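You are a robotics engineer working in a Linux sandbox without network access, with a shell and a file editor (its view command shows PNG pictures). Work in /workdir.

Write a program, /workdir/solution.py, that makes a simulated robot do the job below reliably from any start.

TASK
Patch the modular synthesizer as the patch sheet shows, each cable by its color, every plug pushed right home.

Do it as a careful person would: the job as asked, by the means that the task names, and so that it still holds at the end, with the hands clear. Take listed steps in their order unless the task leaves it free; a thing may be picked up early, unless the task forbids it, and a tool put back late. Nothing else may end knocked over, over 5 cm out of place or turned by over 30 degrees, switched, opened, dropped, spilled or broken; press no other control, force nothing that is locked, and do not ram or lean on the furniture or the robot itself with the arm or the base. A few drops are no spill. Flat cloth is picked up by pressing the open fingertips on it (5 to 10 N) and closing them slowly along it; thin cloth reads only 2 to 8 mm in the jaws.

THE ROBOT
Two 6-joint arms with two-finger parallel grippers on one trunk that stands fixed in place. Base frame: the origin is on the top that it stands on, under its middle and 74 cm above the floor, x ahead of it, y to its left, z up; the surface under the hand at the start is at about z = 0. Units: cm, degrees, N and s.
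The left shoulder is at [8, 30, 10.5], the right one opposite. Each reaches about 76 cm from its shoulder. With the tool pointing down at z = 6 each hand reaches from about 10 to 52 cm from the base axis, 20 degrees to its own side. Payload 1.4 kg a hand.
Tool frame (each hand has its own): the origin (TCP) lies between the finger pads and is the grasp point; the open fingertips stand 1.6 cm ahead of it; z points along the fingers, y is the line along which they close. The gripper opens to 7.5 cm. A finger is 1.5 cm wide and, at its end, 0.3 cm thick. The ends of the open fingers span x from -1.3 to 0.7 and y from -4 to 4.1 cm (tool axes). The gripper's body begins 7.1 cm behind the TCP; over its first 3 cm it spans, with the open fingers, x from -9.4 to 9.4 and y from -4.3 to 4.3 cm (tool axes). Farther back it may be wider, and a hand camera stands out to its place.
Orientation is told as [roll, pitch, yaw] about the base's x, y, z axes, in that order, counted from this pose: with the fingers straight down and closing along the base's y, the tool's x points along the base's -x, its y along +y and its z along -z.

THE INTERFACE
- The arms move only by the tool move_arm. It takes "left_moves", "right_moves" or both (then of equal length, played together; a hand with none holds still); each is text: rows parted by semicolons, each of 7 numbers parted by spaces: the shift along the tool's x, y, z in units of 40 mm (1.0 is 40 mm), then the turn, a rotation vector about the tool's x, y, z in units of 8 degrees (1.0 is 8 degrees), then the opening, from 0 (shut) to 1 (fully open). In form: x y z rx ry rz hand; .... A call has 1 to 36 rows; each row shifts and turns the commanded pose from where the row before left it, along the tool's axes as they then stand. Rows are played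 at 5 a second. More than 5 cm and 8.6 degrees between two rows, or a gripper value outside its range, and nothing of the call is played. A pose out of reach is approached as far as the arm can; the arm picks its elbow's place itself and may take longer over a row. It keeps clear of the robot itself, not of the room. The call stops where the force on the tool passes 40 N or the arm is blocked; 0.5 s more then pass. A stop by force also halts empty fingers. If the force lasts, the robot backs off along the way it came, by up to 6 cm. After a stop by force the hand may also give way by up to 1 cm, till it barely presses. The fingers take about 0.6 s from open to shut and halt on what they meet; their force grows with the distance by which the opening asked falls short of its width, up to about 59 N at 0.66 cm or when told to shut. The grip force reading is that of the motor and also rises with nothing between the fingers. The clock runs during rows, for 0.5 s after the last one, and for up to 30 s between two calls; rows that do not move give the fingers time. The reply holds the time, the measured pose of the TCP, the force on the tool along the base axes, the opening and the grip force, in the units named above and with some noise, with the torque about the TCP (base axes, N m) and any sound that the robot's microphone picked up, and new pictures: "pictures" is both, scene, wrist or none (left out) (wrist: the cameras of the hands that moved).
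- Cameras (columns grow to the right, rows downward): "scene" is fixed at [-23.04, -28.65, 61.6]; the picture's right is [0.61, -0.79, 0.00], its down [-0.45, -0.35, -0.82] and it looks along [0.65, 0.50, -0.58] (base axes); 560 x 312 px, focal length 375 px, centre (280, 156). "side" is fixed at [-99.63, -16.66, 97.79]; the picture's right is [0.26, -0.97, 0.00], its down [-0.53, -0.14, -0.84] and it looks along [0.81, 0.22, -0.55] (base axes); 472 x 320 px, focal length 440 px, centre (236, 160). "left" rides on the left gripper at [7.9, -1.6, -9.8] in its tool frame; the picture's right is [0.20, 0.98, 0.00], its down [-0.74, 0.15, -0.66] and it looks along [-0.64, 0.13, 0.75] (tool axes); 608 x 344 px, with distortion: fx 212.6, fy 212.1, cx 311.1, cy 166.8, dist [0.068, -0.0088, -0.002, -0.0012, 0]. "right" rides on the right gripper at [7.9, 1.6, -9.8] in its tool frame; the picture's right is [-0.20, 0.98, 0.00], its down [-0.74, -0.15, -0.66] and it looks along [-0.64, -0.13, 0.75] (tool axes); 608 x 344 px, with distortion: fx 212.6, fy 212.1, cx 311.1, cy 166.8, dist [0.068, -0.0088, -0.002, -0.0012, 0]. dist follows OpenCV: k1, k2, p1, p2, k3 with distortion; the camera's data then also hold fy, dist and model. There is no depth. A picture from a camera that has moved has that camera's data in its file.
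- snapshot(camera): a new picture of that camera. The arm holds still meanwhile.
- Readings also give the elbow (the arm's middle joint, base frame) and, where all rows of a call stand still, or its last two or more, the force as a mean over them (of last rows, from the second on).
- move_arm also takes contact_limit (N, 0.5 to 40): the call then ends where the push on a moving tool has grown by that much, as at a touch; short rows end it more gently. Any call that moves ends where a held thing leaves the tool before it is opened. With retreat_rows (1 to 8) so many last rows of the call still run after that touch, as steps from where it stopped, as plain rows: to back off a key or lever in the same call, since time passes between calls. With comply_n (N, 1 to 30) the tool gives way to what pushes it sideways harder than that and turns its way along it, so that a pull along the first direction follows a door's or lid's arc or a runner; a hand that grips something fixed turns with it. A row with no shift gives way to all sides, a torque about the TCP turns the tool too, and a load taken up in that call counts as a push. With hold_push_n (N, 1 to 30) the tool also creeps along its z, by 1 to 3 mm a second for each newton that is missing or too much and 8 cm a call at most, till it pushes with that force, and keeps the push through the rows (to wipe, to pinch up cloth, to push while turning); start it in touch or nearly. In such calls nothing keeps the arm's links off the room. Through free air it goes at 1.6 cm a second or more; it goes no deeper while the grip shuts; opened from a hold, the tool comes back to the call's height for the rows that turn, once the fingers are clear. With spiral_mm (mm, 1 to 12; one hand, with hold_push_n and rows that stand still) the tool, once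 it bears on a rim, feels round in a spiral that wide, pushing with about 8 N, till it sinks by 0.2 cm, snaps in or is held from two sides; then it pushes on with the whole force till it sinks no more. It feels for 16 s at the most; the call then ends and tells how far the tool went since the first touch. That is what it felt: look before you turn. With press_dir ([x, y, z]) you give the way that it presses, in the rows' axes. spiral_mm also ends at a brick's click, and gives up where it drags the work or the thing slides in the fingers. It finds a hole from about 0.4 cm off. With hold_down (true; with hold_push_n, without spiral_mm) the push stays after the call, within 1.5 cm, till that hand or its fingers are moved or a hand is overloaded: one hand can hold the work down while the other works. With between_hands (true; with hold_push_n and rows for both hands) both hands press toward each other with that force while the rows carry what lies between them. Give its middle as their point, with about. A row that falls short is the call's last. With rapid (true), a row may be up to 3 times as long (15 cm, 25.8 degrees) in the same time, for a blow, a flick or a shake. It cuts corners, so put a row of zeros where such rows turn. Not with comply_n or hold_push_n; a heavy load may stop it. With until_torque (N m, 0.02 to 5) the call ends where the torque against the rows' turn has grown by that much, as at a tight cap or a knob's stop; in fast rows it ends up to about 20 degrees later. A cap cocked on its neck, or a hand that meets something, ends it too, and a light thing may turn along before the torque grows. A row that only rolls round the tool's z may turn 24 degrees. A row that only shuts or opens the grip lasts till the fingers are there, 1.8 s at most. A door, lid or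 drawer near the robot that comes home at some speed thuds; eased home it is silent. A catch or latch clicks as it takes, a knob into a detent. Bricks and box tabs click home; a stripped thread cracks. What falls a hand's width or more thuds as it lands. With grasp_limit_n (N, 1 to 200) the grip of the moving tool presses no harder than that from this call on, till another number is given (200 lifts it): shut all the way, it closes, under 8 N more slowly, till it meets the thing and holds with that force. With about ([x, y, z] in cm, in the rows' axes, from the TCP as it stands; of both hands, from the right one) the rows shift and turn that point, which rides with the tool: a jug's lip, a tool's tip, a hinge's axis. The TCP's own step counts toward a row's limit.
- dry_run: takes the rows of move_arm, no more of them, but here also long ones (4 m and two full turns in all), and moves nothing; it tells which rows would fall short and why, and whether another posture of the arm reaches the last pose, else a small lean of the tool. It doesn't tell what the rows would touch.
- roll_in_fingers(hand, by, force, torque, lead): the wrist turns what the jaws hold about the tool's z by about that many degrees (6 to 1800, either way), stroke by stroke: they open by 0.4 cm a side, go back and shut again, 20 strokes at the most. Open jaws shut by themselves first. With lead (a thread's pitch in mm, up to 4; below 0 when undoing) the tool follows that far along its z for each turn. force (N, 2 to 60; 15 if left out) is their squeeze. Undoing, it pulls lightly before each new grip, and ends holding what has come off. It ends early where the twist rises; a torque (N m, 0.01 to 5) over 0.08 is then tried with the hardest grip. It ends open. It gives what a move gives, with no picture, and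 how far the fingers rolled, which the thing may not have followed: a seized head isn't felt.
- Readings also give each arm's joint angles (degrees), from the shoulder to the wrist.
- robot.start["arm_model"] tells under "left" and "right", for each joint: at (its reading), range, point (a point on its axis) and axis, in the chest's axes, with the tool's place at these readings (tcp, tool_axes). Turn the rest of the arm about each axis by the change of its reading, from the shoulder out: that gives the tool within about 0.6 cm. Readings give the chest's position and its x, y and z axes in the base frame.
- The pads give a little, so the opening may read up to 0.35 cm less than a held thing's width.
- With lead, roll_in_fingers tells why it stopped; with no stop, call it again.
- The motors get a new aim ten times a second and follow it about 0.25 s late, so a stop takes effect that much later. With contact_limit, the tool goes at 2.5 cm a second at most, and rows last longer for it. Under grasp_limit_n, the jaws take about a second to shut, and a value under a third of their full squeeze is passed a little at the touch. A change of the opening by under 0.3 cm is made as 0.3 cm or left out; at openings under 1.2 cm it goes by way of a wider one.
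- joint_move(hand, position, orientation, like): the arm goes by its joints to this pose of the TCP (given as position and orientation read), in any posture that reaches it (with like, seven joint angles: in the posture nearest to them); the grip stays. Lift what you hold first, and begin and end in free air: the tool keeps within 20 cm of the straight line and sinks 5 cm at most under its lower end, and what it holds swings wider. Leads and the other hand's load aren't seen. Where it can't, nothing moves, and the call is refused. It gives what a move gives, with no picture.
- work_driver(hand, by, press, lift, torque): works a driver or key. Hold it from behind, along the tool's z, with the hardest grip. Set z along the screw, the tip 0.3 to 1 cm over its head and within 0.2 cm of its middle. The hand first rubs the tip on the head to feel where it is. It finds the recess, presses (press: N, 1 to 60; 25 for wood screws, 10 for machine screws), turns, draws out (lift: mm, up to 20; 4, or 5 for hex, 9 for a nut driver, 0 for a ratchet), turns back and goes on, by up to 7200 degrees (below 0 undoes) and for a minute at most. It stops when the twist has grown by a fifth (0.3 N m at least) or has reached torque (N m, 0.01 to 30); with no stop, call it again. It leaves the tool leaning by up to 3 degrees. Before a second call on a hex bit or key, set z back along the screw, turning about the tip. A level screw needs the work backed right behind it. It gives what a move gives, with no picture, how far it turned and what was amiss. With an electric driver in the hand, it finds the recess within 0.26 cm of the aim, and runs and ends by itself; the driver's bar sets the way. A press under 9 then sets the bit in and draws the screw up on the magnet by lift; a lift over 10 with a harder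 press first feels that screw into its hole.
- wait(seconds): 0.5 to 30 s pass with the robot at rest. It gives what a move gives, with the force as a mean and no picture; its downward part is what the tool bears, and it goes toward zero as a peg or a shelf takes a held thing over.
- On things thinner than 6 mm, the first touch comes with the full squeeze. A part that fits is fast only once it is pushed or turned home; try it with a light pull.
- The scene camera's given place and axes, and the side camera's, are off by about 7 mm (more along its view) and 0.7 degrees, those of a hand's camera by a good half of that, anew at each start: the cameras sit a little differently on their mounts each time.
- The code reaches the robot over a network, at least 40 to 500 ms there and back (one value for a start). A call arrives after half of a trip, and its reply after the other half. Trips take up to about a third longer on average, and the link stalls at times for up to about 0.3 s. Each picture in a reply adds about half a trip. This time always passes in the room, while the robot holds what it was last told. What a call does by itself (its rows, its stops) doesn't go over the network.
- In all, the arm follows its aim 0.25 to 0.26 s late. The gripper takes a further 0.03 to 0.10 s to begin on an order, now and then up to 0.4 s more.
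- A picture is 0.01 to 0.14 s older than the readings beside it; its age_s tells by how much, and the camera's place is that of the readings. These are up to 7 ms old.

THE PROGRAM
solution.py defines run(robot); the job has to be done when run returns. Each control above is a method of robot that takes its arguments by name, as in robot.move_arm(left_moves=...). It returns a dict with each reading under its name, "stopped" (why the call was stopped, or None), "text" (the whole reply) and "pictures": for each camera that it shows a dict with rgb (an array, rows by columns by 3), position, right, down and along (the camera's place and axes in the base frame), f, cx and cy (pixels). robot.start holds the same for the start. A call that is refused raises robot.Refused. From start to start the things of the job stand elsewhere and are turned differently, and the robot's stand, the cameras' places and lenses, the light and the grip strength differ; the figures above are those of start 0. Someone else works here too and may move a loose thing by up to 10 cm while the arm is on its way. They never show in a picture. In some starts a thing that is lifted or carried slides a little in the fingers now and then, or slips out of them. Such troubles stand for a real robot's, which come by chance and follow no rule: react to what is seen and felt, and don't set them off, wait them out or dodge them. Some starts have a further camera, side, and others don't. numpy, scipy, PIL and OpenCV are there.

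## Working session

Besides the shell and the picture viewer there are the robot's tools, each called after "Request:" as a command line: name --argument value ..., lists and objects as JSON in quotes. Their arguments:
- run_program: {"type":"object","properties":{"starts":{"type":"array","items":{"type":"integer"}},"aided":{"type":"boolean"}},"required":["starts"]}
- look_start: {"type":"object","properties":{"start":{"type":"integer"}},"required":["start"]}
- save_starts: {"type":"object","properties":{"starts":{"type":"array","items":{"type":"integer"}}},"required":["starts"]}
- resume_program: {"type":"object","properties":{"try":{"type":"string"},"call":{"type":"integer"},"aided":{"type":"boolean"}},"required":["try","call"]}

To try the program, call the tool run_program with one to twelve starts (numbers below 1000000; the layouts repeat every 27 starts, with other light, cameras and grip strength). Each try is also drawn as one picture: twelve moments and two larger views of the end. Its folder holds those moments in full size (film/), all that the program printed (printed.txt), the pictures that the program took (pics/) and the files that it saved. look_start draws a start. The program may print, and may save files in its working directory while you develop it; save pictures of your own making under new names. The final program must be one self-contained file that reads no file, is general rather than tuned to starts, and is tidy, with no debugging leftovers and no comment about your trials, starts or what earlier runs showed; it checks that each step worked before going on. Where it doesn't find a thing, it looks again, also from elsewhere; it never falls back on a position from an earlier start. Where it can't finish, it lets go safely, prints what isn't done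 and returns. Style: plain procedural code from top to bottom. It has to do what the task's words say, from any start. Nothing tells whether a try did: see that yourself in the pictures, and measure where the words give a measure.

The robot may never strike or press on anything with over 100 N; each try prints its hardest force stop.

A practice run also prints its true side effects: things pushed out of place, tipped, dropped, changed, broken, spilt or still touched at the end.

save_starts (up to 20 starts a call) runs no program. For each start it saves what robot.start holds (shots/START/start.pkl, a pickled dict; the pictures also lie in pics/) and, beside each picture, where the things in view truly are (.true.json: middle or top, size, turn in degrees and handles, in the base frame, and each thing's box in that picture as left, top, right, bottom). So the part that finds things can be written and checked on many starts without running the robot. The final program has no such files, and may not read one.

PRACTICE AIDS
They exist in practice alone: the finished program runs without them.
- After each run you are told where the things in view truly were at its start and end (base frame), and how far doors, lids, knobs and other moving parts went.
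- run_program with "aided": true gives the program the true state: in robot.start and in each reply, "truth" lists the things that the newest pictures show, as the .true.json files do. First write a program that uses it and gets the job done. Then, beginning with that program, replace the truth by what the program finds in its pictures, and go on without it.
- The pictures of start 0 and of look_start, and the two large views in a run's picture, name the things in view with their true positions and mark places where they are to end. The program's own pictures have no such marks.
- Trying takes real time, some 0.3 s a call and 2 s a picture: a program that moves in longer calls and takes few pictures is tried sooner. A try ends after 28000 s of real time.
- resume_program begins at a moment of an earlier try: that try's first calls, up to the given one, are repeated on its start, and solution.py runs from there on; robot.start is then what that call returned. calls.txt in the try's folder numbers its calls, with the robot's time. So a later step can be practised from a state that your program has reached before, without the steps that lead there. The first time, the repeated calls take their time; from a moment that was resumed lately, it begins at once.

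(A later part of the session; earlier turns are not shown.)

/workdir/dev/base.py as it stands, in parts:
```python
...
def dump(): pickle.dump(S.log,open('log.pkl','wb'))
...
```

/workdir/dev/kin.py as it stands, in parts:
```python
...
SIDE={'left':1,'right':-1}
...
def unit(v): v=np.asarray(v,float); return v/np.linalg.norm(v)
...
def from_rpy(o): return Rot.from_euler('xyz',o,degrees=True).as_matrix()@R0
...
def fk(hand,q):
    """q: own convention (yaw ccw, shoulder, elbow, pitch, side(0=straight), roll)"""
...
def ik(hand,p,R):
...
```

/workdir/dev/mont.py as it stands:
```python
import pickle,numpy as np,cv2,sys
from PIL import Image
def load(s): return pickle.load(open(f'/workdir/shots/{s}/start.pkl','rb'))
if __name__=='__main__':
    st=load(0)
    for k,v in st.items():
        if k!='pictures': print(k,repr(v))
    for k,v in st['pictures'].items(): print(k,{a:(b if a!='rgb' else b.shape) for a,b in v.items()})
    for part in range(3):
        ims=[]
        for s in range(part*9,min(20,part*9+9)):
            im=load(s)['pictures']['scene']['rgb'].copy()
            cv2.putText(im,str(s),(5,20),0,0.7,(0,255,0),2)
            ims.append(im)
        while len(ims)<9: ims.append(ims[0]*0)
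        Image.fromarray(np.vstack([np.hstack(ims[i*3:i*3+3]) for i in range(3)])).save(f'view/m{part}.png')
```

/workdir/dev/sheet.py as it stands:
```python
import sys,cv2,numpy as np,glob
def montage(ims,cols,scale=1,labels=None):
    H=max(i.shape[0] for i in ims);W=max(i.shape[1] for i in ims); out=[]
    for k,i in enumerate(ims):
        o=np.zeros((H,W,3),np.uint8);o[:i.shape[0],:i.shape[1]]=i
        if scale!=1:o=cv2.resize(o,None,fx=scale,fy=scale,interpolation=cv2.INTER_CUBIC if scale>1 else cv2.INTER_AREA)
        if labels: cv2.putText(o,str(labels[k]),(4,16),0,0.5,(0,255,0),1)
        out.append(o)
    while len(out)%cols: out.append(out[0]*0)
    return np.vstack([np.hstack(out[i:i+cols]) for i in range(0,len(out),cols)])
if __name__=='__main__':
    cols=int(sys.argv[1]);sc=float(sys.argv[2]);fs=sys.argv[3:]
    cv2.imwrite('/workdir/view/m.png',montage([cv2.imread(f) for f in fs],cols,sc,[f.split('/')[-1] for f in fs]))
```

View /workdir/view/m.png

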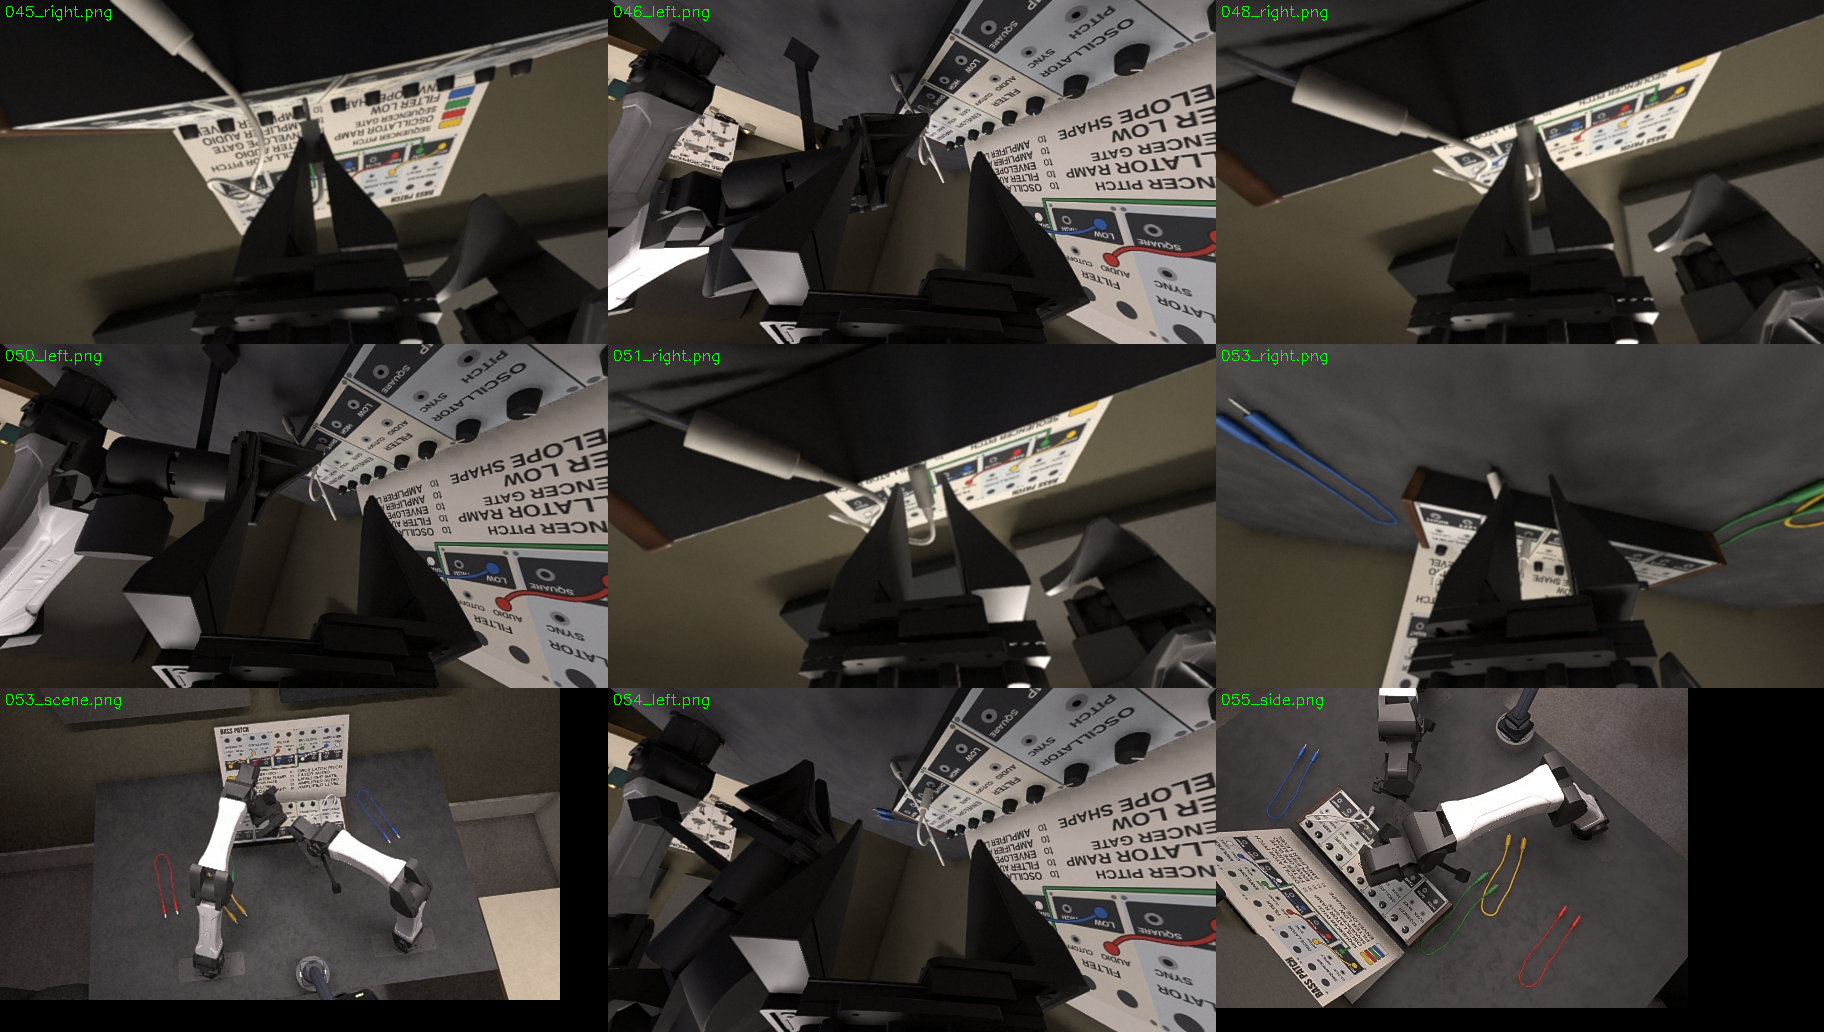

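```bash
cd /workdir/dev; cat >> kin.py <<'E'
def jac(h,q):
    p,R,_=fk(h,q); J=np.zeros((6,6))
    for i in range(6):
        d=np.zeros(6);d[i]=1e-3; p2,R2,_=fk(h,q+d)
        J[:3,i]=(p2-p)/np.radians(1e-3)/100; J[3:,i]=Rot.from_matrix(R2@R.T).as_rotvec()/np.radians(1e-3)
    return J
E
cat > stiff.py <<'E'
import pickle,sys
from kin import *
np.set_printoptions(suppress=True,linewidth=200,precision=2)
log=pickle.load(open('/workdir/runs/004_start5/log.pkl','rb'))
for t,cmd,r in log:
    if 'left_position' not in r: continue
    for h in SIDE:
        if (h=='left')!=(r['clock']<25): continue
        q=ik(h,np.array(r[h+'_position']),from_rpy(r[h+'_orientation'])); qc=ik(h,*cmd[h])
        tau=jac(h,q).T@np.r_[r[h+'_contact_force'],r[h+'_torque']]
        print(f'{t:7}',h[0],(q-qc),tau)
log=pickle.load(open('/workdir/runs/006_start5/log.pkl','rb'))
for t,cmd,r in log:
    if t in('spiral','servo'):
        h='right';q=ik(h,np.array(r[h+'_position']),from_rpy(r[h+'_orientation'])); print(t,q,jac(h,q).T@np.r_[r[h+'_contact_force'],r[h+'_torque']],r[h+'_contact_force'],r[h+'_torque'])
E
python3 stiff.py | tail -n +13
```

```text
side    l [-0.34 -1.03  0.92 -1.15 -1.27 -2.27] [-0.3   0.71  1.62  1.23  0.18 -0.24]
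r up    r [-0.5   1.15 -0.85  0.89 -1.07  0.87] [-0.18 -0.43 -0.98 -0.55  0.03  0.02]
syn1    r [-0.38 -1.99  1.8  -2.27 -1.19 -0.99] [-0.28  0.98  1.64  1.61  0.11 -0.13]
syn2    r [-0.34 -1.1  -0.97  2.8  -1.17 -1.19] [-0.08 -0.93 -0.76 -0.33  0.04 -0.08]
low     r [-0.46  1.97 -1.59  4.2  -1.73  0.18] [ 0.11 -0.19 -1.19 -0.7  -0.18  0.05]
back    r [ 0.46 -1.56  1.62 -3.14  1.3   1.37] [ 0.06  0.64  1.35  0.84 -0.04  0.05]
side    r [ 0.33 -1.01  1.01  0.91  0.93  2.09] [-0.02  0.82  1.83  1.35 -0.    0.26]
plugs   r [-0.67  1.46 -0.76 -1.15 -1.14 -2.32] [-0.32 -0.17 -1.26 -1.06  0.11 -0.04]
plugs   r [ 0.43 -0.99  1.01 -1.38  1.22 -1.14] [ 0.11  0.47  1.22  0.55  0.12 -0.08]
servo [ 39.43  10.01 114.34   2.58  25.01  17.83] [ 0.08 -0.59 -0.82 -0.34 -0.01 -0.05] [0.9, 0.7, 1.6] [-0.08, 0.08, 0.03]
servo [ 39.84  11.25 117.25  -1.78  25.35  17.9 ] [-0.49 -0.77 -0.57 -0.17  0.25 -0.13] [0.4, -1.1, 1.9] [-0.07, 0.02, 0.04]
servo [ 39.86  11.27 117.89  -3.61  25.37  17.82] [ 0.18 -0.61 -0.58 -0.19 -0.05 -0.05] [0.0, 0.3, 1.6] [-0.05, 0.09, 0.06]
servo [ 39.91  11.76 118.78  -4.72  25.46  17.92] [-0.15 -0.96 -1.2  -0.52  0.03 -0.03] [1.5, 0.4, 2.3] [-0.02, 0.1, 0.07]
spiral [ 42.98  16.39 135.21 -43.59  34.64  16.51] [-0.72 -5.11 -4.15 -1.85  0.4  -0.02] [1.2, -1.1, 13.4] [-0.14, 0.91, 0.01]
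```

```bash
cd /workdir
python3 - <<'E'
import cv2,numpy as np
ims=[]
for f in ['runs/003_start5/pics/002_left.png','runs/004_start5/pics/007_left.png']:
    im=cv2.imread(f)[120:344,110:500]; im=(255*(im/255.)**0.45).astype(np.uint8)
    im=cv2.resize(im,None,fx=3.5,fy=3.5,interpolation=cv2.INTER_CUBIC)
    for x in range(120,500,20):
        for y in range(120,344,20):
            cv2.circle(im,(int((x-110+.5)*3.5),int((y-120+.5)*3.5)),1,(0,0,255),-1)
        cv2.putText(im,str(x),(int((x-110)*3.5)-10,12),0,0.4,(0,0,255),1)
    for y in range(140,344,20): cv2.putText(im,str(y),(0,int((y-120)*3.5)+4),0,0.4,(0,0,255),1)
    ims.append(im)
cv2.imwrite('view/m.png',np.vstack(ims))
E
```

```text
(no output)
```

View /workdir/view/m.png

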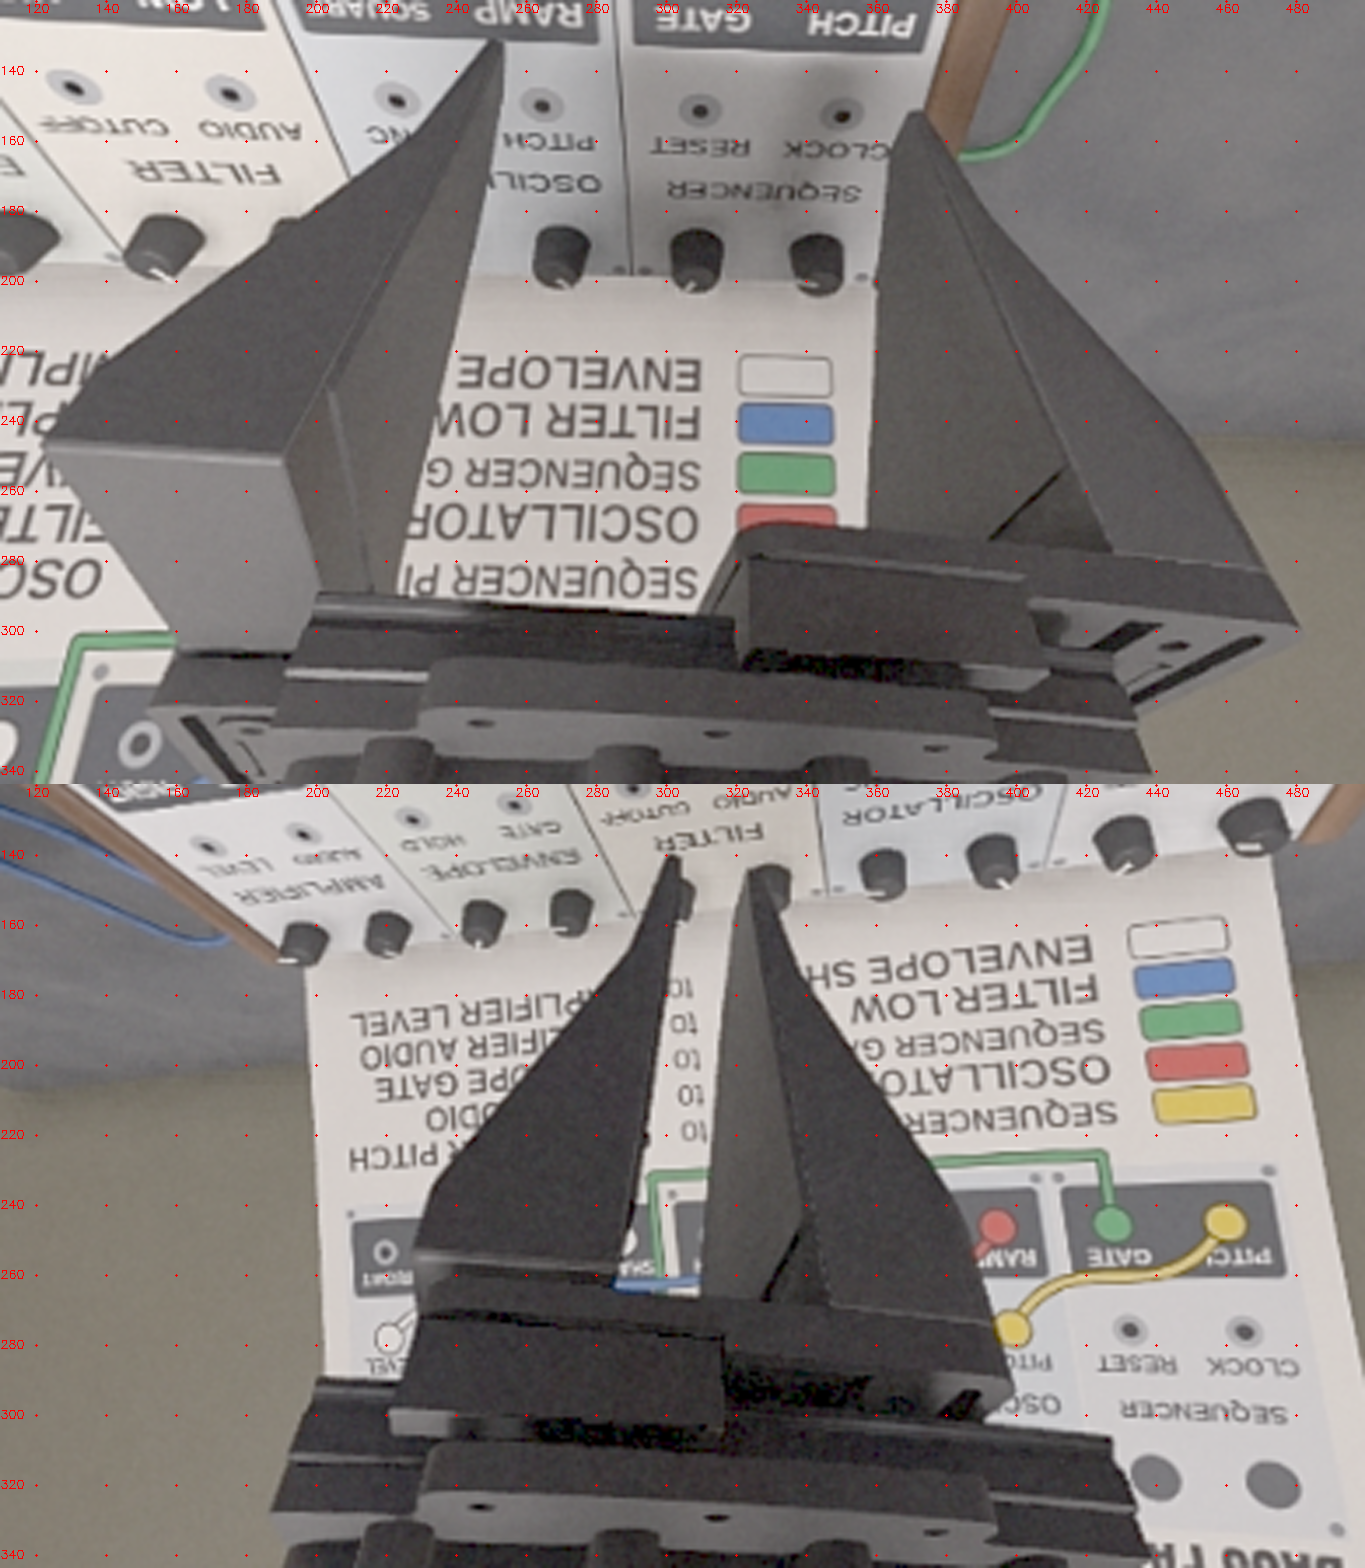

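```bash
cd /workdir/dev; cat > fing.py <<'E'
import numpy as np,cv2,pickle
from kin import *
from mont import load
np.set_printoptions(suppress=True,linewidth=200,precision=3)
for s in (5,0,1,2):
  st=load(s)
  for h in SIDE:
    c=st['pictures'][h]; p=np.array(st[h+'_position']);R=from_rpy(st[h+'_orientation'])
    cp=R.T@(c['position']-p); C=R.T@np.c_[c['right'],c['down'],c['along']]
    print(s,h,cp,C.T.ravel(),c['f'],c['cx'],c['cy'],c['dist'],c['rgb'].shape)
st=load(5);h='left';c=st['pictures'][h]; p=np.array(st[h+'_position']);R=from_rpy(st[h+'_orientation'])
cp=R.T@(c['position']-p); C=R.T@np.c_[c['right'],c['down'],c['along']]
K=np.array([[c['f'],0,c['cx']],[0,c['fy'],c['cy']],[0,0,1]])
def ray(u): x=cv2.undistortPoints(np.array([[u]],float),K,c['dist'])[0,0]; return unit(C@[*x,1])
def tri(a,b,sg):
    A=np.zeros((3,3));B=np.zeros(3)
    for u,w in((a,7.5),(b,1.23)):
        d=ray(u);o=cp-[0,sg*w/2,0];M=np.eye(3)-np.outer(d,d);A+=M;B+=M@o
    return np.linalg.solve(A,B)
for n,a,b,sg in [('tipL',(251.5,131),(302,139.7),-1),('tipR',(372,151),(324.5,144),1),('outL',(122,246),(228,253.5),-1),('inL',(190,250),(286,259),-1),('kneeR',(450,245),(382,238),1),('topR',(481,299),(399,293),1),('k1L',(228,158),(289,170),-1),('k2L',(137,227),(233,235),-1),('k1R',(392,185),(338,180),1),('padR',(413,254),(339,246),1),('cornerR',(427,278),(347,269),1)]: print(n,tri(a,b,sg))
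for u in [(253,140),(245,190),(236,230),(223,288)]: d=ray(u); print('rearL',cp+d*(-3.75-cp[1])/d[1])
for u in [(366,156),(362,175),(359.5,210),(357.5,268)]: d=ray(u); print('rearR',cp+d*(3.75-cp[1])/d[1])
E
python3 fing.py
```

```text
5 left [ 7.833 -1.653 -9.832] [ 0.203  0.979  0.001 -0.738  0.153 -0.657 -0.643  0.133  0.754] 212.6 311.1 166.8 [ 0.068 -0.009 -0.002 -0.001  0.   ] (344, 608, 3)
5 right [ 7.83   1.609 -9.776] [-0.202  0.979 -0.    -0.739 -0.153 -0.656 -0.643 -0.133  0.755] 212.6 311.1 166.8 [ 0.068 -0.009 -0.002 -0.001  0.   ] (344, 608, 3)
0 left [ 7.834 -1.667 -9.832] [ 0.203  0.979 -0.    -0.739  0.153 -0.656 -0.643  0.133  0.755] 212.6 311.1 166.8 [ 0.068 -0.009 -0.002 -0.001  0.   ] (344, 608, 3)
0 right [ 7.809  1.619 -9.775] [-0.203  0.979 -0.001 -0.739 -0.154 -0.656 -0.643 -0.132  0.754] 212.6 311.1 166.8 [ 0.068 -0.009 -0.002 -0.001  0.   ] (344, 608, 3)
1 left [ 7.835 -1.717 -9.83 ] [ 0.203  0.979  0.001 -0.738  0.154 -0.657 -0.644  0.133  0.754] 212.6 311.1 166.8 [ 0.068 -0.009 -0.002 -0.001  0.   ] (344, 608, 3)
1 right [ 7.889  1.566 -9.813] [-0.203  0.979  0.    -0.738 -0.153 -0.658 -0.644 -0.134  0.753] 212.6 311.1 166.8 [ 0.068 -0.009 -0.002 -0.001  0.   ] (344, 608, 3)
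2 left [ 7.86  -1.673 -9.858] [ 0.203  0.979 -0.    -0.739  0.153 -0.656 -0.642  0.133  0.755] 212.6 311.1 166.8 [ 0.068 -0.009 -0.002 -0.001  0.   ] (344, 608, 3)
2 right [ 7.851  1.608 -9.794] [-0.204  0.979  0.001 -0.739 -0.153 -0.656 -0.642 -0.135  0.755] 212.6 311.1 166.8 [ 0.068 -0.009 -0.002 -0.001  0.   ] (344, 608, 3)
tipL [ 0.27  -0.073  1.519]
tipR [0.504 0.104 1.194]
outL [ 0.296 -2.378 -6.201]
inL [ 0.429 -0.401 -6.264]
kneeR [ 0.314  2.379 -4.873]
topR [ 0.345  2.401 -6.946]
k1L [ 0.23  -0.659 -1.352]
k2L [ 0.173 -2.43  -5.445]
k1R [ 0.161  0.827 -1.453]
padR [ 0.3    0.417 -5.488]
cornerR [ 0.287  0.63  -6.358]
rearL [-0.509 -3.75   1.685]
rearL [-2.954 -3.75  -0.466]
rearL [-4.123 -3.75  -2.635]
rearL [-5.702 -3.75  -5.201]
rearR [-0.109  3.75   1.466]
rearR [-1.214  3.75   0.75 ]
rearR [-2.633  3.75  -1.129]
rearR [-4.478  3.75  -4.041]
```

```bash
mkdir -p /workdir/src; cd /workdir/src; cat > a_head.py <<'E'
"""Patches the modular synthesizer as its patch sheet shows. Units: cm, degrees, N."""
import math
from functools import lru_cache

import cv2
import numpy as np
from scipy.optimize import least_squares
from scipy.spatial.transform import Rotation

# ---------------------------------------------------------------- geometry

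UP = np.array([0.0, 0.0, 1.0])
TOOL_DOWN = np.diag([-1.0, 1.0, -1.0])
SIDE = {"left": 1, "right": -1}
OTHER = {"left": "right", "right": "left"}


def unit(v):
    v = np.asarray(v, float)
    return v / np.maximum(np.linalg.norm(v, axis=-1, keepdims=True), 1e-12)


def turn(vector):
    """Rotation matrix of a rotation vector in degrees."""
    return cv2.Rodrigues(np.radians(np.asarray(vector, float)))[0]


def turn_of(matrix):
    return Rotation.from_matrix(matrix).as_rotvec(degrees=True)


def heading(azimuth):
    return np.array([math.cos(math.radians(azimuth)), math.sin(math.radians(azimuth)), 0.0])


def azimuth_of(v):
    return math.degrees(math.atan2(v[1], v[0]))


def angle_between(a, b):
    return math.degrees(math.acos(np.clip(unit(a) @ unit(b), -1, 1)))


E
cat > c_cam.py <<'E'
# ---------------------------------------------------------------- cameras

def view_of(name, picture):
    lens = (picture["f"], picture.get("fy", picture["f"]), picture["cx"], picture["cy"],
            tuple(np.asarray(picture.get("dist", np.zeros(5)), float)))
    axes = np.column_stack([picture["right"], picture["down"], picture["along"]])
    rgb = np.ascontiguousarray(picture["rgb"], np.uint8)
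    return {"name": name, "rgb": rgb, "grey": rgb.astype(np.float32).mean(2), "lens": lens,
            "p": np.array(picture["position"], float), "R": Rotation.from_matrix(axes).as_matrix(),
            "free": np.ones(rgb.shape[:2], np.uint8)}


def project(view, points):
    """Pixels of points; those behind or far beside the camera get -1000."""
    fx, fy, cx, cy, (k1, k2, p1, p2, k3) = view["lens"]
    local = (np.asarray(points, float) - view["p"]) @ view["R"]
    depth = np.maximum(local[..., 2], 1e-3)
    x, y = local[..., 0] / depth, local[..., 1] / depth
    r2 = x * x + y * y
    radial = 1 + r2 * (k1 + r2 * (k2 + r2 * k3))
    pixels = np.stack([cx + fx * (x * radial + 2 * p1 * x * y + p2 * (r2 + 2 * x * x)),
                       cy + fy * (y * radial + p1 * (r2 + 2 * y * y) + 2 * p2 * x * y)], -1)
    pixels[r2 > 4.5] = -1000
    return pixels


def undistort(lens, pixels):
    fx, fy, cx, cy, dist = lens
    matrix = np.array([[fx, 0, cx], [0, fy, cy], [0, 0, 1.0]])
    flat = cv2.undistortPoints(np.asarray(pixels, float).reshape(-1, 1, 2), matrix, np.array(dist))
    return np.column_stack([flat[:, 0], np.ones(len(flat))]).reshape(*np.shape(pixels)[:-1], 3)


def rays(view, pixels):
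    return unit(undistort(view["lens"], pixels) @ view["R"].T)


@lru_cache(maxsize=8)
def ray_table(lens, shape, fine):
    rows, columns = (np.mgrid[:shape[0] * fine, :shape[1] * fine] + 0.5) / fine - 0.5
    return undistort(lens, np.stack([columns, rows], -1)).astype(np.float32)


def sample(image, pixels, border=0):
    pixels = np.asarray(pixels, np.float32)
    grid = pixels.reshape(-1, pixels.shape[-2], 2)
    values = cv2.remap(image, grid, None, cv2.INTER_LINEAR, borderValue=border)
    return values.reshape(pixels.shape[:-1] + image.shape[2:])


def blur(image, sigma):
    return cv2.GaussianBlur(image, (0, 0), sigma)


def moved(view, change):
    """The view shifted by change[:3] and turned by change[3:]."""
    return dict(view, p=view["p"] + change[:3], R=turn(change[3:]) @ view["R"])


E
cat > d_panel.py <<'E'
# ---------------------------------------------------------------- the panel
# Panel axes: u along the row of modules, v towards the knobs, from the middle of the face.

MODULES = ("SEQUENCER", "OSCILLATOR", "FILTER", "ENVELOPE", "AMPLIFIER")
MODULE_WIDTH = 7.62
PANEL_HEIGHT = 5.0
ROW_V = {"out": -4.2, "in": -0.3}
JACK_UV = {(row, column): np.array([(column // 2 - 2) * MODULE_WIDTH + (1.8 if column % 2 else -1.8), v])
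           for row, v in ROW_V.items() for column in range(10)}
ART_SPAN = np.array([22.0, 8.0])
ART_STEP = 0.04


@lru_cache(maxsize=1)
def panel_art():
    """The panel's face as a grey picture, u to the right and v downwards."""
    u, v = np.meshgrid(*(np.arange(-s, s + 1e-6, ART_STEP) for s in ART_SPAN))
    across = np.abs((u + 2.5 * MODULE_WIDTH) % MODULE_WIDTH - MODULE_WIDTH / 2)
    beside = np.abs(across - 1.8)
    art = np.full(u.shape, 165, np.float32)
    art[(across < 3.42) & (v > -5.7) & (v < -2.22)] = 45
    art[(beside < 1.15) & (np.abs(v + 3.0) < 0.3)] = 90
    art[(beside < 1.15) & (np.abs(v - 0.87) < 0.28)] = 125
    art[(across < 2.7) & (np.abs(v - 2.45) < 0.35)] = 115
    for row in ROW_V.values():
        art[np.hypot(beside, v - row) < 0.57] = 115
        art[np.hypot(beside, v - row) < 0.2] = 8
    art[np.hypot(across - 3.41, np.abs(v) - 6.07) < 0.22] = 100
    art[np.hypot(beside, v - 5.0) < 0.85] = 20
    art[across > 3.78] = 70
    art[np.abs(u) > 2.5 * MODULE_WIDTH] = 50
    art[v < -6.43] = 25
    art[v > 6.43] = 90
    return blur(art, 0.8)


def on_plane(plane, uv):
    """Base-frame points of (u, v) on a plane, given as its origin and axes."""
    return plane[0] + np.asarray(uv) @ plane[1][:, :2].T


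def level_plane(x, y, yaw):
    return np.array([x, y, PANEL_HEIGHT]), turn([0, 0, yaw])


def contrast(image, valid, sigma):
    """Brighter or darker than the surroundings, from -1 to 1; 0 where nothing is seen."""
    level = np.log(image + 12) * valid
    return np.tanh((level - blur(level, sigma) / (blur(valid, sigma) + 1e-3)) / 0.3) * valid


def flattened(view, plane, span, step):
    """The contrast picture of a plane as the view shows it."""
    u, v = np.meshgrid(*(np.arange(-s, s + 1e-6, step) for s in span))
    pixels = project(view, on_plane(plane, np.stack([u, v], -1)))
    scale = step * view["lens"][0] / np.linalg.norm(plane[0] - view["p"])
    valid = (sample(view["free"].astype(np.float32), pixels) > 0.99).astype(np.float32)
    return contrast(sample(blur(view["grey"], max(0.3, 0.35 * scale)), pixels), valid, 1.5 / step)


@lru_cache(maxsize=4)
def panel_pattern(step):
    u, v = np.meshgrid(*(np.arange(-s, s + 1e-6, step) for s in ART_SPAN))
    art = sample(blur(panel_art(), 0.45 * step / ART_STEP), (np.stack([u, v], -1) + ART_SPAN) / ART_STEP)
    return contrast(art, np.ones_like(art), 1.5 / step) * (v < 4.0)


def best_shift(view, plane, reach, step=0.25):
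    """How well, and at what shift within reach, the panel's pattern matches on a plane."""
    pattern = panel_pattern(step)
    scores = cv2.matchTemplate(flattened(view, plane, ART_SPAN + reach, step), pattern, cv2.TM_CCORR)
    _, best, _, where = cv2.minMaxLoc(scores)
    return best / float((pattern * pattern).sum()), np.array(where) * step - reach


def rendered_panel(view, plane):
    shape = view["grey"].shape
    local = ray_table(view["lens"], shape, 2) @ (view["R"].T @ plane[1]).astype(np.float32)
    eye = ((view["p"] - plane[0]) @ plane[1]).astype(np.float32)
    uv = eye[:2] + local[..., :2] * (eye[2] / np.maximum(-local[..., 2:], 1e-3))
    art = sample(panel_art(), np.clip((uv + ART_SPAN) / ART_STEP, -5, 5000), 60)
    return blur(cv2.resize(art, shape[::-1], interpolation=cv2.INTER_AREA), 0.7)


def peak(scores):
    """Height and sub-pixel place of the best score, or None if it lies on the border."""
    _, best, _, (x, y) = cv2.minMaxLoc(scores)
    if not (0 < x < scores.shape[1] - 1 and 0 < y < scores.shape[0] - 1):
        return None
    offsets = [(a - c) / (2 * min(a - 2 * best + c, -1e-6))
               for a, c in (scores[y, [x - 1, x + 1]], scores[[y - 1, y + 1], x])]
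    return best, np.array([x, y]) + offsets


def panel_marks(view, plane, reach, size):
    """Pairs of points on the plane and the pixels where the view shows them."""
    borders = [((k - 2.5) * MODULE_WIDTH, v) for k in range(6) for v in (-5.9, -2.2)]
    marks = np.array([*JACK_UV.values(), *borders])
    expected = rendered_panel(view, plane)
    corners = project(view, on_plane(plane, marks[:, None] + size * np.array([[1, 0], [0, 1], [-1, 0], [0, -1]])))
    points = on_plane(plane, marks)
    height, width = expected.shape
    found = []
    for point, pixel, box in zip(points, project(view, points), corners):
        x, y = np.round(pixel).astype(int)
        w, h = np.clip(np.ptp(box, axis=0) / 2, 4, 30).astype(int)
        left, right, top, bottom = max(x - w, reach), min(x + w + 1, width - reach), max(y - h, reach), min(y + h + 1, height - reach)
        if right - left < 1.6 * w or bottom - top < 1.6 * h or view["free"][top:bottom, left:right].mean() < 0.9:
            continue
        window = view["grey"][top - reach:bottom + reach, left - reach:right + reach]
        match = peak(cv2.matchTemplate(window, expected[top:bottom, left:right], cv2.TM_CCOEFF_NORMED))
        if match and match[0] > 0.7:
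            found.append((point, pixel + match[1] - reach))
    return np.array([f[0] for f in found]), np.array([f[1] for f in found])


def fit_view(view, points, pixels, doubt, slack):
    """Moves the camera, within about doubt (cm, degrees), so that points fall on pixels."""
    weights = np.repeat(1 / np.array(doubt), 3)

    def misfit(change):
        errors = project(moved(view, change), points) - pixels
        size = np.linalg.norm(errors, axis=1, keepdims=True) / slack + 1e-9
        return np.r_[(errors / slack * np.sqrt(np.log1p(size ** 2)) / size).ravel() * 2, change * weights]

    result = moved(view, least_squares(misfit, np.zeros(6), method="lm", max_nfev=200).x)
    return result, np.linalg.norm(project(result, points) - pixels, axis=1)


def register(view, plane, doubt):
    """The view with its camera's place corrected against the panel, or None."""
    fitted = view
    if doubt[1] > 2:
        trials = [moved(view, np.r_[0, 0, 0, a, b, c]) for a in (-5, 0, 5) for b in (-5, 0, 5) for c in (-4, 0, 4)]
        matches = [best_shift(trial, plane, 5.0) for trial in trials]
        index = max(range(len(trials)), key=lambda i: matches[i][0])
        fitted = moved(trials[index], np.r_[-plane[1][:, :2] @ matches[index][1], 0, 0, 0])
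    for reach, size, slack in ((12, 1.8, 3.0), (6, 1.2, 1.2), (3, 0.85, 0.5), (2, 0.85, 0.4)):
        points, pixels = panel_marks(fitted, plane, reach, size)
        if len(points) >= 4:
            fitted, errors = fit_view(fitted, points, pixels, doubt, slack)
    if len(points) < 7 or (errors < 0.7).sum() < max(7, 0.6 * len(points)):
        return None
    return dict(fitted, marks=(points[errors < 0.7], pixels[errors < 0.7]))


E
cd ../dev; cat > lib.py <<'E'
import glob,pickle,json,time,sys
import numpy as np
np.set_printoptions(suppress=True,linewidth=200,precision=2)
for f in sorted(glob.glob('/workdir/src/[a-y]_*.py')): exec(compile(open(f).read(),f,'exec'))
from sheet import montage
def load(s): return pickle.load(open(f'/workdir/shots/{s}/start.pkl','rb'))
def truth(s):
    T={}
    for f in glob.glob(f'/workdir/shots/{s}/pics/*true.json'):
        for t in json.load(open(f))['things']: T[t['name'],tuple(t['centre'])]=t
    return list(T.values())
def show(ims,cols=3,scale=1,labels=None): cv2.imwrite('/workdir/view/m.png',montage([i[...,::-1] if i.ndim==3 else np.dstack([i]*3) for i in ims],cols,scale,labels))
E
cat > t1.py <<'E'
from lib import *
import kin
plane=level_plane(49.9,1.1,-91)
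out=[]
for run in ('003','004','005','006'):
  try: log=pickle.load(open(f'/workdir/runs/{run}_start5/log.pkl','rb'))
  except Exception as e: print(e); continue
  last=None
  for t,_,r in log:
    if 'left_position' in r: last=r
    for h,c in r.get('pictures',{}).items():
        v=view_of(h,c); t0=time.time(); f=register(v,plane,(2,6))
        if f is None: print(run,t,h,'none'); continue
        if h not in SIDE: print(run,t,h,f['p']-v['p'],turn_of(f['R']@v['R'].T)); continue
        p=np.array(last[h+'_position']);R=kin.from_rpy(last[h+'_orientation']); dR=f['R']@v['R'].T
        q=kin.ik(h,p,R); pt=f['p']+dR@(p-v['p']); qt=kin.ik(h,pt,dR@R)
        e=np.linalg.norm(project(f,f['marks'][0])-f['marks'][1],axis=1)
        print(run,f'{t:6}',h[0],len(e),f'{e.mean():.2f}',pt-p,turn_of(dR),q.round(0),None if qt is None else qt-q,f'{time.time()-t0:.1f}')
E
python3 t1.py
```

```text
003 syn1   l 22 0.15 [-0.27  0.95 -0.3 ] [ 2.    5.04 -0.81] [-21.  43.  49.  80.   0. -10.] [  0.89   6.76 -10.82   9.48   0.01   1.7 ] 0.4
003 syn2   l 20 0.18 [-1.62  1.85 -2.92] [ 4.4   8.46 -0.67] [-25.  54.  32.  76.  -0. -11.] [ 0.99  8.12 -9.3  10.71 -0.06  1.72] 0.2
003 syn3   l 14 0.16 [ 1.46 -0.06  1.69] [ 0.1   0.72 -1.22] [-17.  44.  60.  74.  -1. -20.] [  0.38   6.42 -15.12   9.41   0.14   1.59] 0.2
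003 sheet  l 31 0.15 [-0.13  1.1  -1.33] [ 3.07  5.25 -0.76] [-28.  19.  72.  61.  -5. -13.] [ 1.26  4.36 -4.5   6.05  0.57  1.97] 0.2
003 low left none
003 r look r 32 0.13 [ 0.06 -0.12  0.78] [ 0.3  -2.94 -0.01] [ 20.  -2.  99.  60. -25. -41.] [ 0.15 -2.29  1.02 -1.52  0.74 -0.17] 0.2
003 r look2 r 32 0.14 [ 0.09 -0.09  0.77] [ 0.46 -3.18  0.28] [ 20.  -2.  99.  60. -25. -42.] [ 0.11 -2.38  1.21 -1.78  0.54 -0.48] 0.2
003 r look3 r 32 0.13 [ 0.08 -0.09  0.76] [ 0.46 -3.24  0.28] [ 20.  -2.  99.  60. -25. -42.] [ 0.13 -2.46  1.33 -1.87  0.56 -0.47] 0.2
003 r plugs r 18 0.10 [0.08 0.08 0.42] [ 0.31 -3.43  0.93] [21.  9. 99. 69. -2. 20.] [ 0.68 -2.8   1.88 -2.37  0.96 -0.33] 0.2
003 r plugs r 7 0.13 [0.16 7.66 0.34] [ 0.22 -3.27  1.11] [ 21.  16. 112.  53.  -1.  21.] [12.21  4.45 -7.44 -0.16  1.5  11.08] 0.2
004 syn1   l 29 0.13 [-0.62  1.59 -1.97] [ 4.25  6.5  -0.87] [-31.  42.  40.  77.  -3.  -9.] [ 1.17  7.06 -8.99  9.58  0.2   2.08] 0.2
004 syn2   l 26 0.14 [-0.14  1.54 -1.33] [ 3.93  4.75 -1.03] [-35.  44.  45.  65.  -8. -17.] [ 1.27  5.85 -8.61  8.58  0.36  2.35] 0.2
004 syn3   l 10 0.19 [-0.31  1.04 -1.19] [ 3.18  5.08 -0.81] [-27.  44.  48.  64.  -8. -16.] [  0.76   6.59 -10.09   9.23   0.01   1.7 ] 0.2
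004 syn4   l 29 0.11 [-0.01  1.52 -1.18] [ 4.06  4.2  -0.72] [-38.  42.  38.  80.  -5. -13.] [ 1.25  6.48 -9.63  8.75 -0.1   2.1 ] 0.2
004 sheet  l 24 0.09 [ 0.1   1.39 -1.6 ] [ 4.37  4.49 -0.95] [-38.  35.  36.  81. -13. -24.] [ 1.37  6.01 -8.06  7.74  0.34  2.46] 0.2
004 sheet left none
004 sheet left none
004 low left none
004 low left none
004 side   l 20 0.15 [-0.17  0.81 -0.34] [ 1.69  4.67 -0.45] [-17.  27.  65.  80.   7.  51.] [ 0.88  4.68 -6.22  6.65 -0.2   1.36] 0.2
004 syn1   r 22 0.13 [-0.16  0.3   0.64] [ 0.53 -3.13  0.53] [31. 44. 36. 78.  3. 10.] [ 0.84 -4.88  7.69 -5.77  1.22 -0.2 ] 0.2
004 syn2   r 16 0.14 [-0.38  0.13  0.57] [ 0.08 -2.61  0.66] [32. 43. 45. 67.  7. 15.] [ 0.81 -4.15  6.45 -4.6   1.28 -0.47] 0.2
004 low scene [ 3.23 -2.33  2.71] [0.25 1.36 0.24]
004 low right none
004 obs    l 17 0.12 [-0.21  0.81 -0.4 ] [ 1.6   4.41 -0.82] [-17.  28.  65.  80.   7.  52.] [ 0.87  4.2  -5.37  6.06 -0.16  1.72] 0.2
004 side   r 10 0.09 [0.07 0.28 0.47] [ 0.44 -3.29  0.62] [ 17.  27.  71.  77.  -7. -51.] [ 0.61 -3.06  3.39 -3.6   0.54 -0.08] 0.2
004 plugs  r 12 0.16 [0.25 0.36 0.1 ] [ 1.17 -3.12  1.26] [30. 16. 96. 78. -3.  8.] [ 0.86 -2.1   1.42 -2.59  0.62 -0.32] 0.2
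004 plugs right none
005 down right none
005 touch right none
005 shut right none
005 lift right none
005 over scene [ 2.65 -1.68  2.33] [0.01 1.08 0.12]
005 over   r 24 0.21 [-0.78  0.07  0.92] [ 0.01 -2.53  0.23] [ 40.   9. 117.   0.  26.  16.] [ 1.42 -2.51  2.52 -2.27  1.92 -0.74] 0.2
005        l 17 0.18 [ 0.08  1.17 -1.3 ] [ 2.26  4.76 -0.54] [-23.  36.  47.  78.  39.  57.] [ 1.36  6.84 -9.67  9.65  0.21  2.46] 0.2
005 servo  r 21 0.20 [-0.81  0.    1.03] [ 0.12 -2.65  0.05] [ 40.   9. 120.  -6.  27.  16.] [ 1.41 -2.65  2.62 -2.41  2.03 -0.77] 0.2
005 servo right none
005 servo right none
005 servo right none
005        l 14 0.14 [ 0.04  1.19 -1.26] [ 2.38  4.64 -0.51] [-23.  36.  47.  78.  39.  57.] [ 1.3   6.54 -9.28  9.44  0.05  2.4 ] 0.2
006 down right none
006 shut right none
006 over   r 25 0.21 [-0.79  0.11  0.84] [-0.05 -2.44  0.24] [ 39.  10. 113.   7.  24.  18.] [ 1.47 -2.49  2.53 -2.12  1.96 -0.56] 0.2
006 servo  r 20 0.20 [-0.78  0.03  0.95] [ 0.05 -2.6   0.12] [ 39.  10. 114.   3.  25.  18.] [ 1.39 -2.64  2.66 -2.33  1.99 -0.65] 0.2
006 servo  r 25 0.26 [-0.69  0.02  1.08] [ 0.2  -2.81  0.13] [ 40.  11. 117.  -2.  25.  18.] [ 1.3  -2.67  2.65 -2.58  1.92 -0.76] 0.2
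006 servo  r 23 0.24 [-0.76  0.04  1.04] [ 0.22 -2.82  0.02] [ 40.  11. 118.  -4.  25.  18.] [ 1.41 -2.67  2.78 -2.69  2.09 -0.67] 0.2
006 servo right none
006        l 17 0.12 [ 0.05  1.12 -1.15] [ 2.43  4.45 -0.43] [-23.  26.  64.  69.  37.  49.] [ 1.26  4.72 -5.62  7.26 -0.05  2.23] 0.2
006 spiral right none
006        l 16 0.12 [ 0.05  1.12 -1.12] [ 2.44  4.53 -0.44] [-23.  26.  64.  69.  37.  49.] [ 1.27  4.87 -5.93  7.5  -0.02  2.25] 0.2
006 open right none
006 back scene [ 0.41 -0.46  1.45] [-0.38  0.12 -0.17]
006 back   r 18 0.16 [-0.19  0.67  0.52] [ 1.04 -3.1   1.06] [43. 18. 89. 65. 11. 17.] [ 1.67 -2.21  1.76 -2.44  1.45  0.4 ] 0.2
006        l 18 0.11 [ 0.05  1.11 -1.14] [ 2.41  4.52 -0.49] [-23.  26.  64.  69.  37.  49.] [ 1.28  4.89 -5.9   7.48  0.01  2.31] 0.2
006  side [0.32 0.99 0.1 ] [-0.15  0.47 -0.04]
```

```bash
cd /workdir/dev; cat > t2.py <<'E'
from lib import *
import kin
plane=level_plane(49.9,1.1,-91)
D={'left':[],'right':[]}
for run in ('003','004','005','006'):
  log=pickle.load(open(f'/workdir/runs/{run}_start5/log.pkl','rb'))
  last=None
  for t,_,r in log:
    if 'left_position' in r: last=r
    for h,c in r.get('pictures',{}).items():
        if h not in SIDE or t=='r plugs': continue
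        v=view_of(h,c); f=register(v,plane,(2,6))
        if f is None: continue
        p=np.array(last[h+'_position']);R=kin.from_rpy(last[h+'_orientation']); q=kin.ik(h,p,R)
        D[h].append((t,q,R.T@(v['p']-p),R.T@v['R'],f['p'],f['R']))
pickle.dump(D,open('cal5.pkl','wb'))
E
python3 t2.py; cat > t3.py <<'E'
from lib import *
import kin
D=pickle.load(open('cal5.pkl','rb'))
def grav(h,q):
    p,R,pts=kin.fk(h,q); J=np.zeros(6)
    def U(q):
        p,R,pts=kin.fk(h,q); return 9.81*(1.2*(pts[0][2]+pts[1][2])/2+1.0*(pts[1][2]+pts[2][2])/2+0.45*pts[2][2]+0.4*pts[3][2]+0.9*(p+R@[-4.4,0,-10])[2])/100
    for i in range(6):
        d=np.zeros(6);d[i]=.01; J[i]=-(U(q+d)-U(q))/np.radians(.01)
    return J
for h in D:
  G=[grav(h,d[1]) for d in D[h]]
  for mode in (0,1,2):
    def res(x,pr=False):
        out=[]
        for (t,q,cp,cR,fp,fR),g in zip(D[h],G):
            p,R,_=kin.fk(h,q+x[:6]+(x[12:18]*g if mode else 0)); P=p+R@(cp+x[6:9]); C=R@turn(x[9:12])@cR
            T=turn(x[21:24]); P=np.array([6,30*SIDE[h],0])+T@(P-[6,30*SIDE[h],0])+x[18:21]; C=T@C
            e=np.r_[(fp-P),turn_of(fR@C.T)]; out.append(e/[.1,.1,.1,.3,.3,.3])
            if pr: print(f'  {t:7}',e,g)
        return np.r_[np.ravel(out),x[:6]/5,x[6:9]/.4,x[9:12]/.4,x[12:18]/1,x[18:21]/(.15 if mode<2 else 2),x[21:24]/(np.array([.01,.01,.5]) if mode<2 else 3)]
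    r=least_squares(res,np.zeros(24)); print(h,mode,round(r.cost),'off',r.x[:6],'cam',r.x[6:12],'flex',r.x[12:18],'base',r.x[18:])
    if mode==1: res(r.x,True)
E
python3 t3.py
```

```text
left 0 550 off [ 1.03  4.31 -6.8   8.42  0.08  1.8 ] cam [ 0.22 -0.26 -0.06  0.06 -0.01  0.08] flex [-0.  0. -0. -0.  0.  0.] base [ 0.78 -0.1  -0.56  0.    0.    0.01]
left 1 490 off [  1.46   4.3  -14.92   7.85  -0.13   2.16] cam [ 0.38 -0.39  0.27  0.44 -0.16  0.1 ] flex [ 0.    0.02  1.28  2.6   0.33 -0.  ] base [ 0.78 -0.38 -0.36  0.    0.    0.01]
  syn1    [-0.01  0.08  0.3   0.37  0.32 -0.01] [-0.   11.56  5.66  0.2  -0.   -0.  ]
  syn2    [-0.43  0.23 -0.93  1.69  3.21  0.11] [-0.   12.8   5.78  0.48  0.   -0.  ]
  syn3    [ 0.6  -0.36  1.59 -0.91 -3.63 -0.42] [-0.   11.67  5.61  0.04  0.01 -0.  ]
  sheet   [-0.04  0.21 -0.34 -0.8  -0.74 -0.03] [-0.    9.04  6.15  0.71  0.05 -0.  ]
  syn1    [-0.    0.14 -0.39  0.83  1.39 -0.09] [-0.   11.58  5.73  0.56  0.03 -0.  ]
  syn2    [ 0.05  0.14  0.26 -0.48 -0.61 -0.28] [-0.   12.08  6.04  0.65  0.07 -0.  ]
  syn3    [ 0.06 -0.22  0.3  -0.34 -0.88 -0.06] [-0.   12.09  6.08  0.62  0.07 -0.  ]
  syn4    [ 0.15  0.04 -0.01  0.16 -0.36  0.05] [-0.   11.46  5.63  0.53  0.05 -0.  ]
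  sheet   [ 0.29  0.03 -0.19 -0.1  -0.08 -0.25] [-0.   10.33  5.38  0.71  0.11 -0.  ]
  side    [-0.2  -0.29 -0.09  0.34 -0.29  0.35] [-0.    9.66  5.66  0.19 -0.07 -0.  ]
  obs     [-0.22 -0.24 -0.17  0.24 -0.52 -0.02] [-0.    9.67  5.65  0.19 -0.07  0.  ]
          [ 0.16 -0.06 -0.07  0.12  0.58 -0.1 ] [-0.   10.82  5.67  0.45 -0.35 -0.  ]
          [ 0.11 -0.05 -0.    0.23  0.45 -0.08] [-0.   10.81  5.68  0.45 -0.35 -0.  ]
          [-0.06  0.06 -0.15  0.11 -0.17  0.01] [-0.    9.71  5.92  0.5  -0.33 -0.  ]
          [-0.05  0.06 -0.12  0.12 -0.09  0.  ] [-0.    9.71  5.92  0.5  -0.33 -0.  ]
          [-0.04  0.05 -0.15  0.09 -0.08 -0.05] [-0.    9.73  5.91  0.5  -0.33 -0.  ]
left 2 417 off [  1.21  -0.36 -12.44   9.56   1.18   2.04] cam [ 0.63 -0.34  0.22  0.54 -0.33  0.08] flex [ 0.    0.13  1.    2.4   0.47 -0.  ] base [ 2.04 -0.32 -1.63  1.71  0.34  0.43]
right 0 47 off [ 0.26 -0.22  0.33 -2.18  0.68 -0.88] cam [-0.08  0.03 -0.44  0.27 -0.7  -0.01] flex [ 0. -0. -0.  0.  0. -0.] base [-0.76 -0.11 -0.06 -0.   -0.    0.  ]
right 1 36 off [ 0.39 -1.31  0.86 -2.17  0.88 -0.7 ] cam [ 0.04 -0.03 -0.27  0.12 -0.89  0.01] flex [ 0.    0.08 -0.08  0.75  0.9  -0.  ] base [-0.58  0.   -0.05 -0.   -0.    0.  ]
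  r look  [ 0.05  0.01  0.12 -0.17  0.28 -0.46] [-0.    5.87  6.1   0.57  0.23 -0.  ]
  r look2 [ 0.12  0.    0.06 -0.02  0.03 -0.17] [-0.    5.85  6.11  0.58  0.23 -0.  ]
  r look3 [ 0.1   0.    0.04 -0.02 -0.04 -0.16] [-0.    5.85  6.11  0.58  0.23 -0.  ]
  syn1    [-0.06  0.02 -0.05  0.34 -0.28 -0.09] [ 0.   11.67  5.66  0.57 -0.03 -0.  ]
  syn2    [-0.14 -0.15 -0.05 -0.04  0.16  0.07] [-0.   11.94  6.    0.65 -0.06 -0.  ]
  side    [-0.24  0.11 -0.11 -0.02 -0.37 -0.34] [-0.    9.57  5.67  0.13  0.07 -0.  ]
  plugs   [ 0.04  0.04 -0.01  0.3   0.45  0.08] [ 0.    7.63  5.27 -0.25  0.03 -0.  ]
  over    [ 0.   -0.04 -0.03 -0.22 -0.03  0.17] [-0.    7.73  6.34  1.19 -0.15 -0.  ]
  servo   [ 0.02 -0.05  0.06 -0.09 -0.19  0.07] [-0.    7.67  6.26  1.23 -0.14 -0.  ]
  over    [-0.07 -0.01 -0.08 -0.26  0.11  0.13] [-0.    7.9   6.41  1.14 -0.15 -0.  ]
  servo   [-0.02 -0.06 -0.01 -0.15 -0.08  0.06] [-0.    7.9   6.39  1.18 -0.15  0.  ]
  servo   [ 0.08 -0.06  0.08  0.   -0.31  0.08] [ 0.    7.93  6.24  1.18 -0.15  0.  ]
  servo   [ 0.02 -0.02  0.04  0.02 -0.33  0.01] [-0.    7.92  6.23  1.2  -0.15 -0.  ]
  back    [-0.16  0.22 -0.07 -0.01 -0.08  0.02] [-0.    8.42  5.76  0.2  -0.11 -0.  ]
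right 2 15 off [ 0.07  1.86 -4.26 -2.24  0.43 -0.77] cam [-0.13 -0.12 -0.27  0.11 -0.28  0.02] flex [0.   0.02 0.6  0.11 0.71 0.  ] base [-0.97 -0.12 -0.09  0.52 -1.66  0.03]
```

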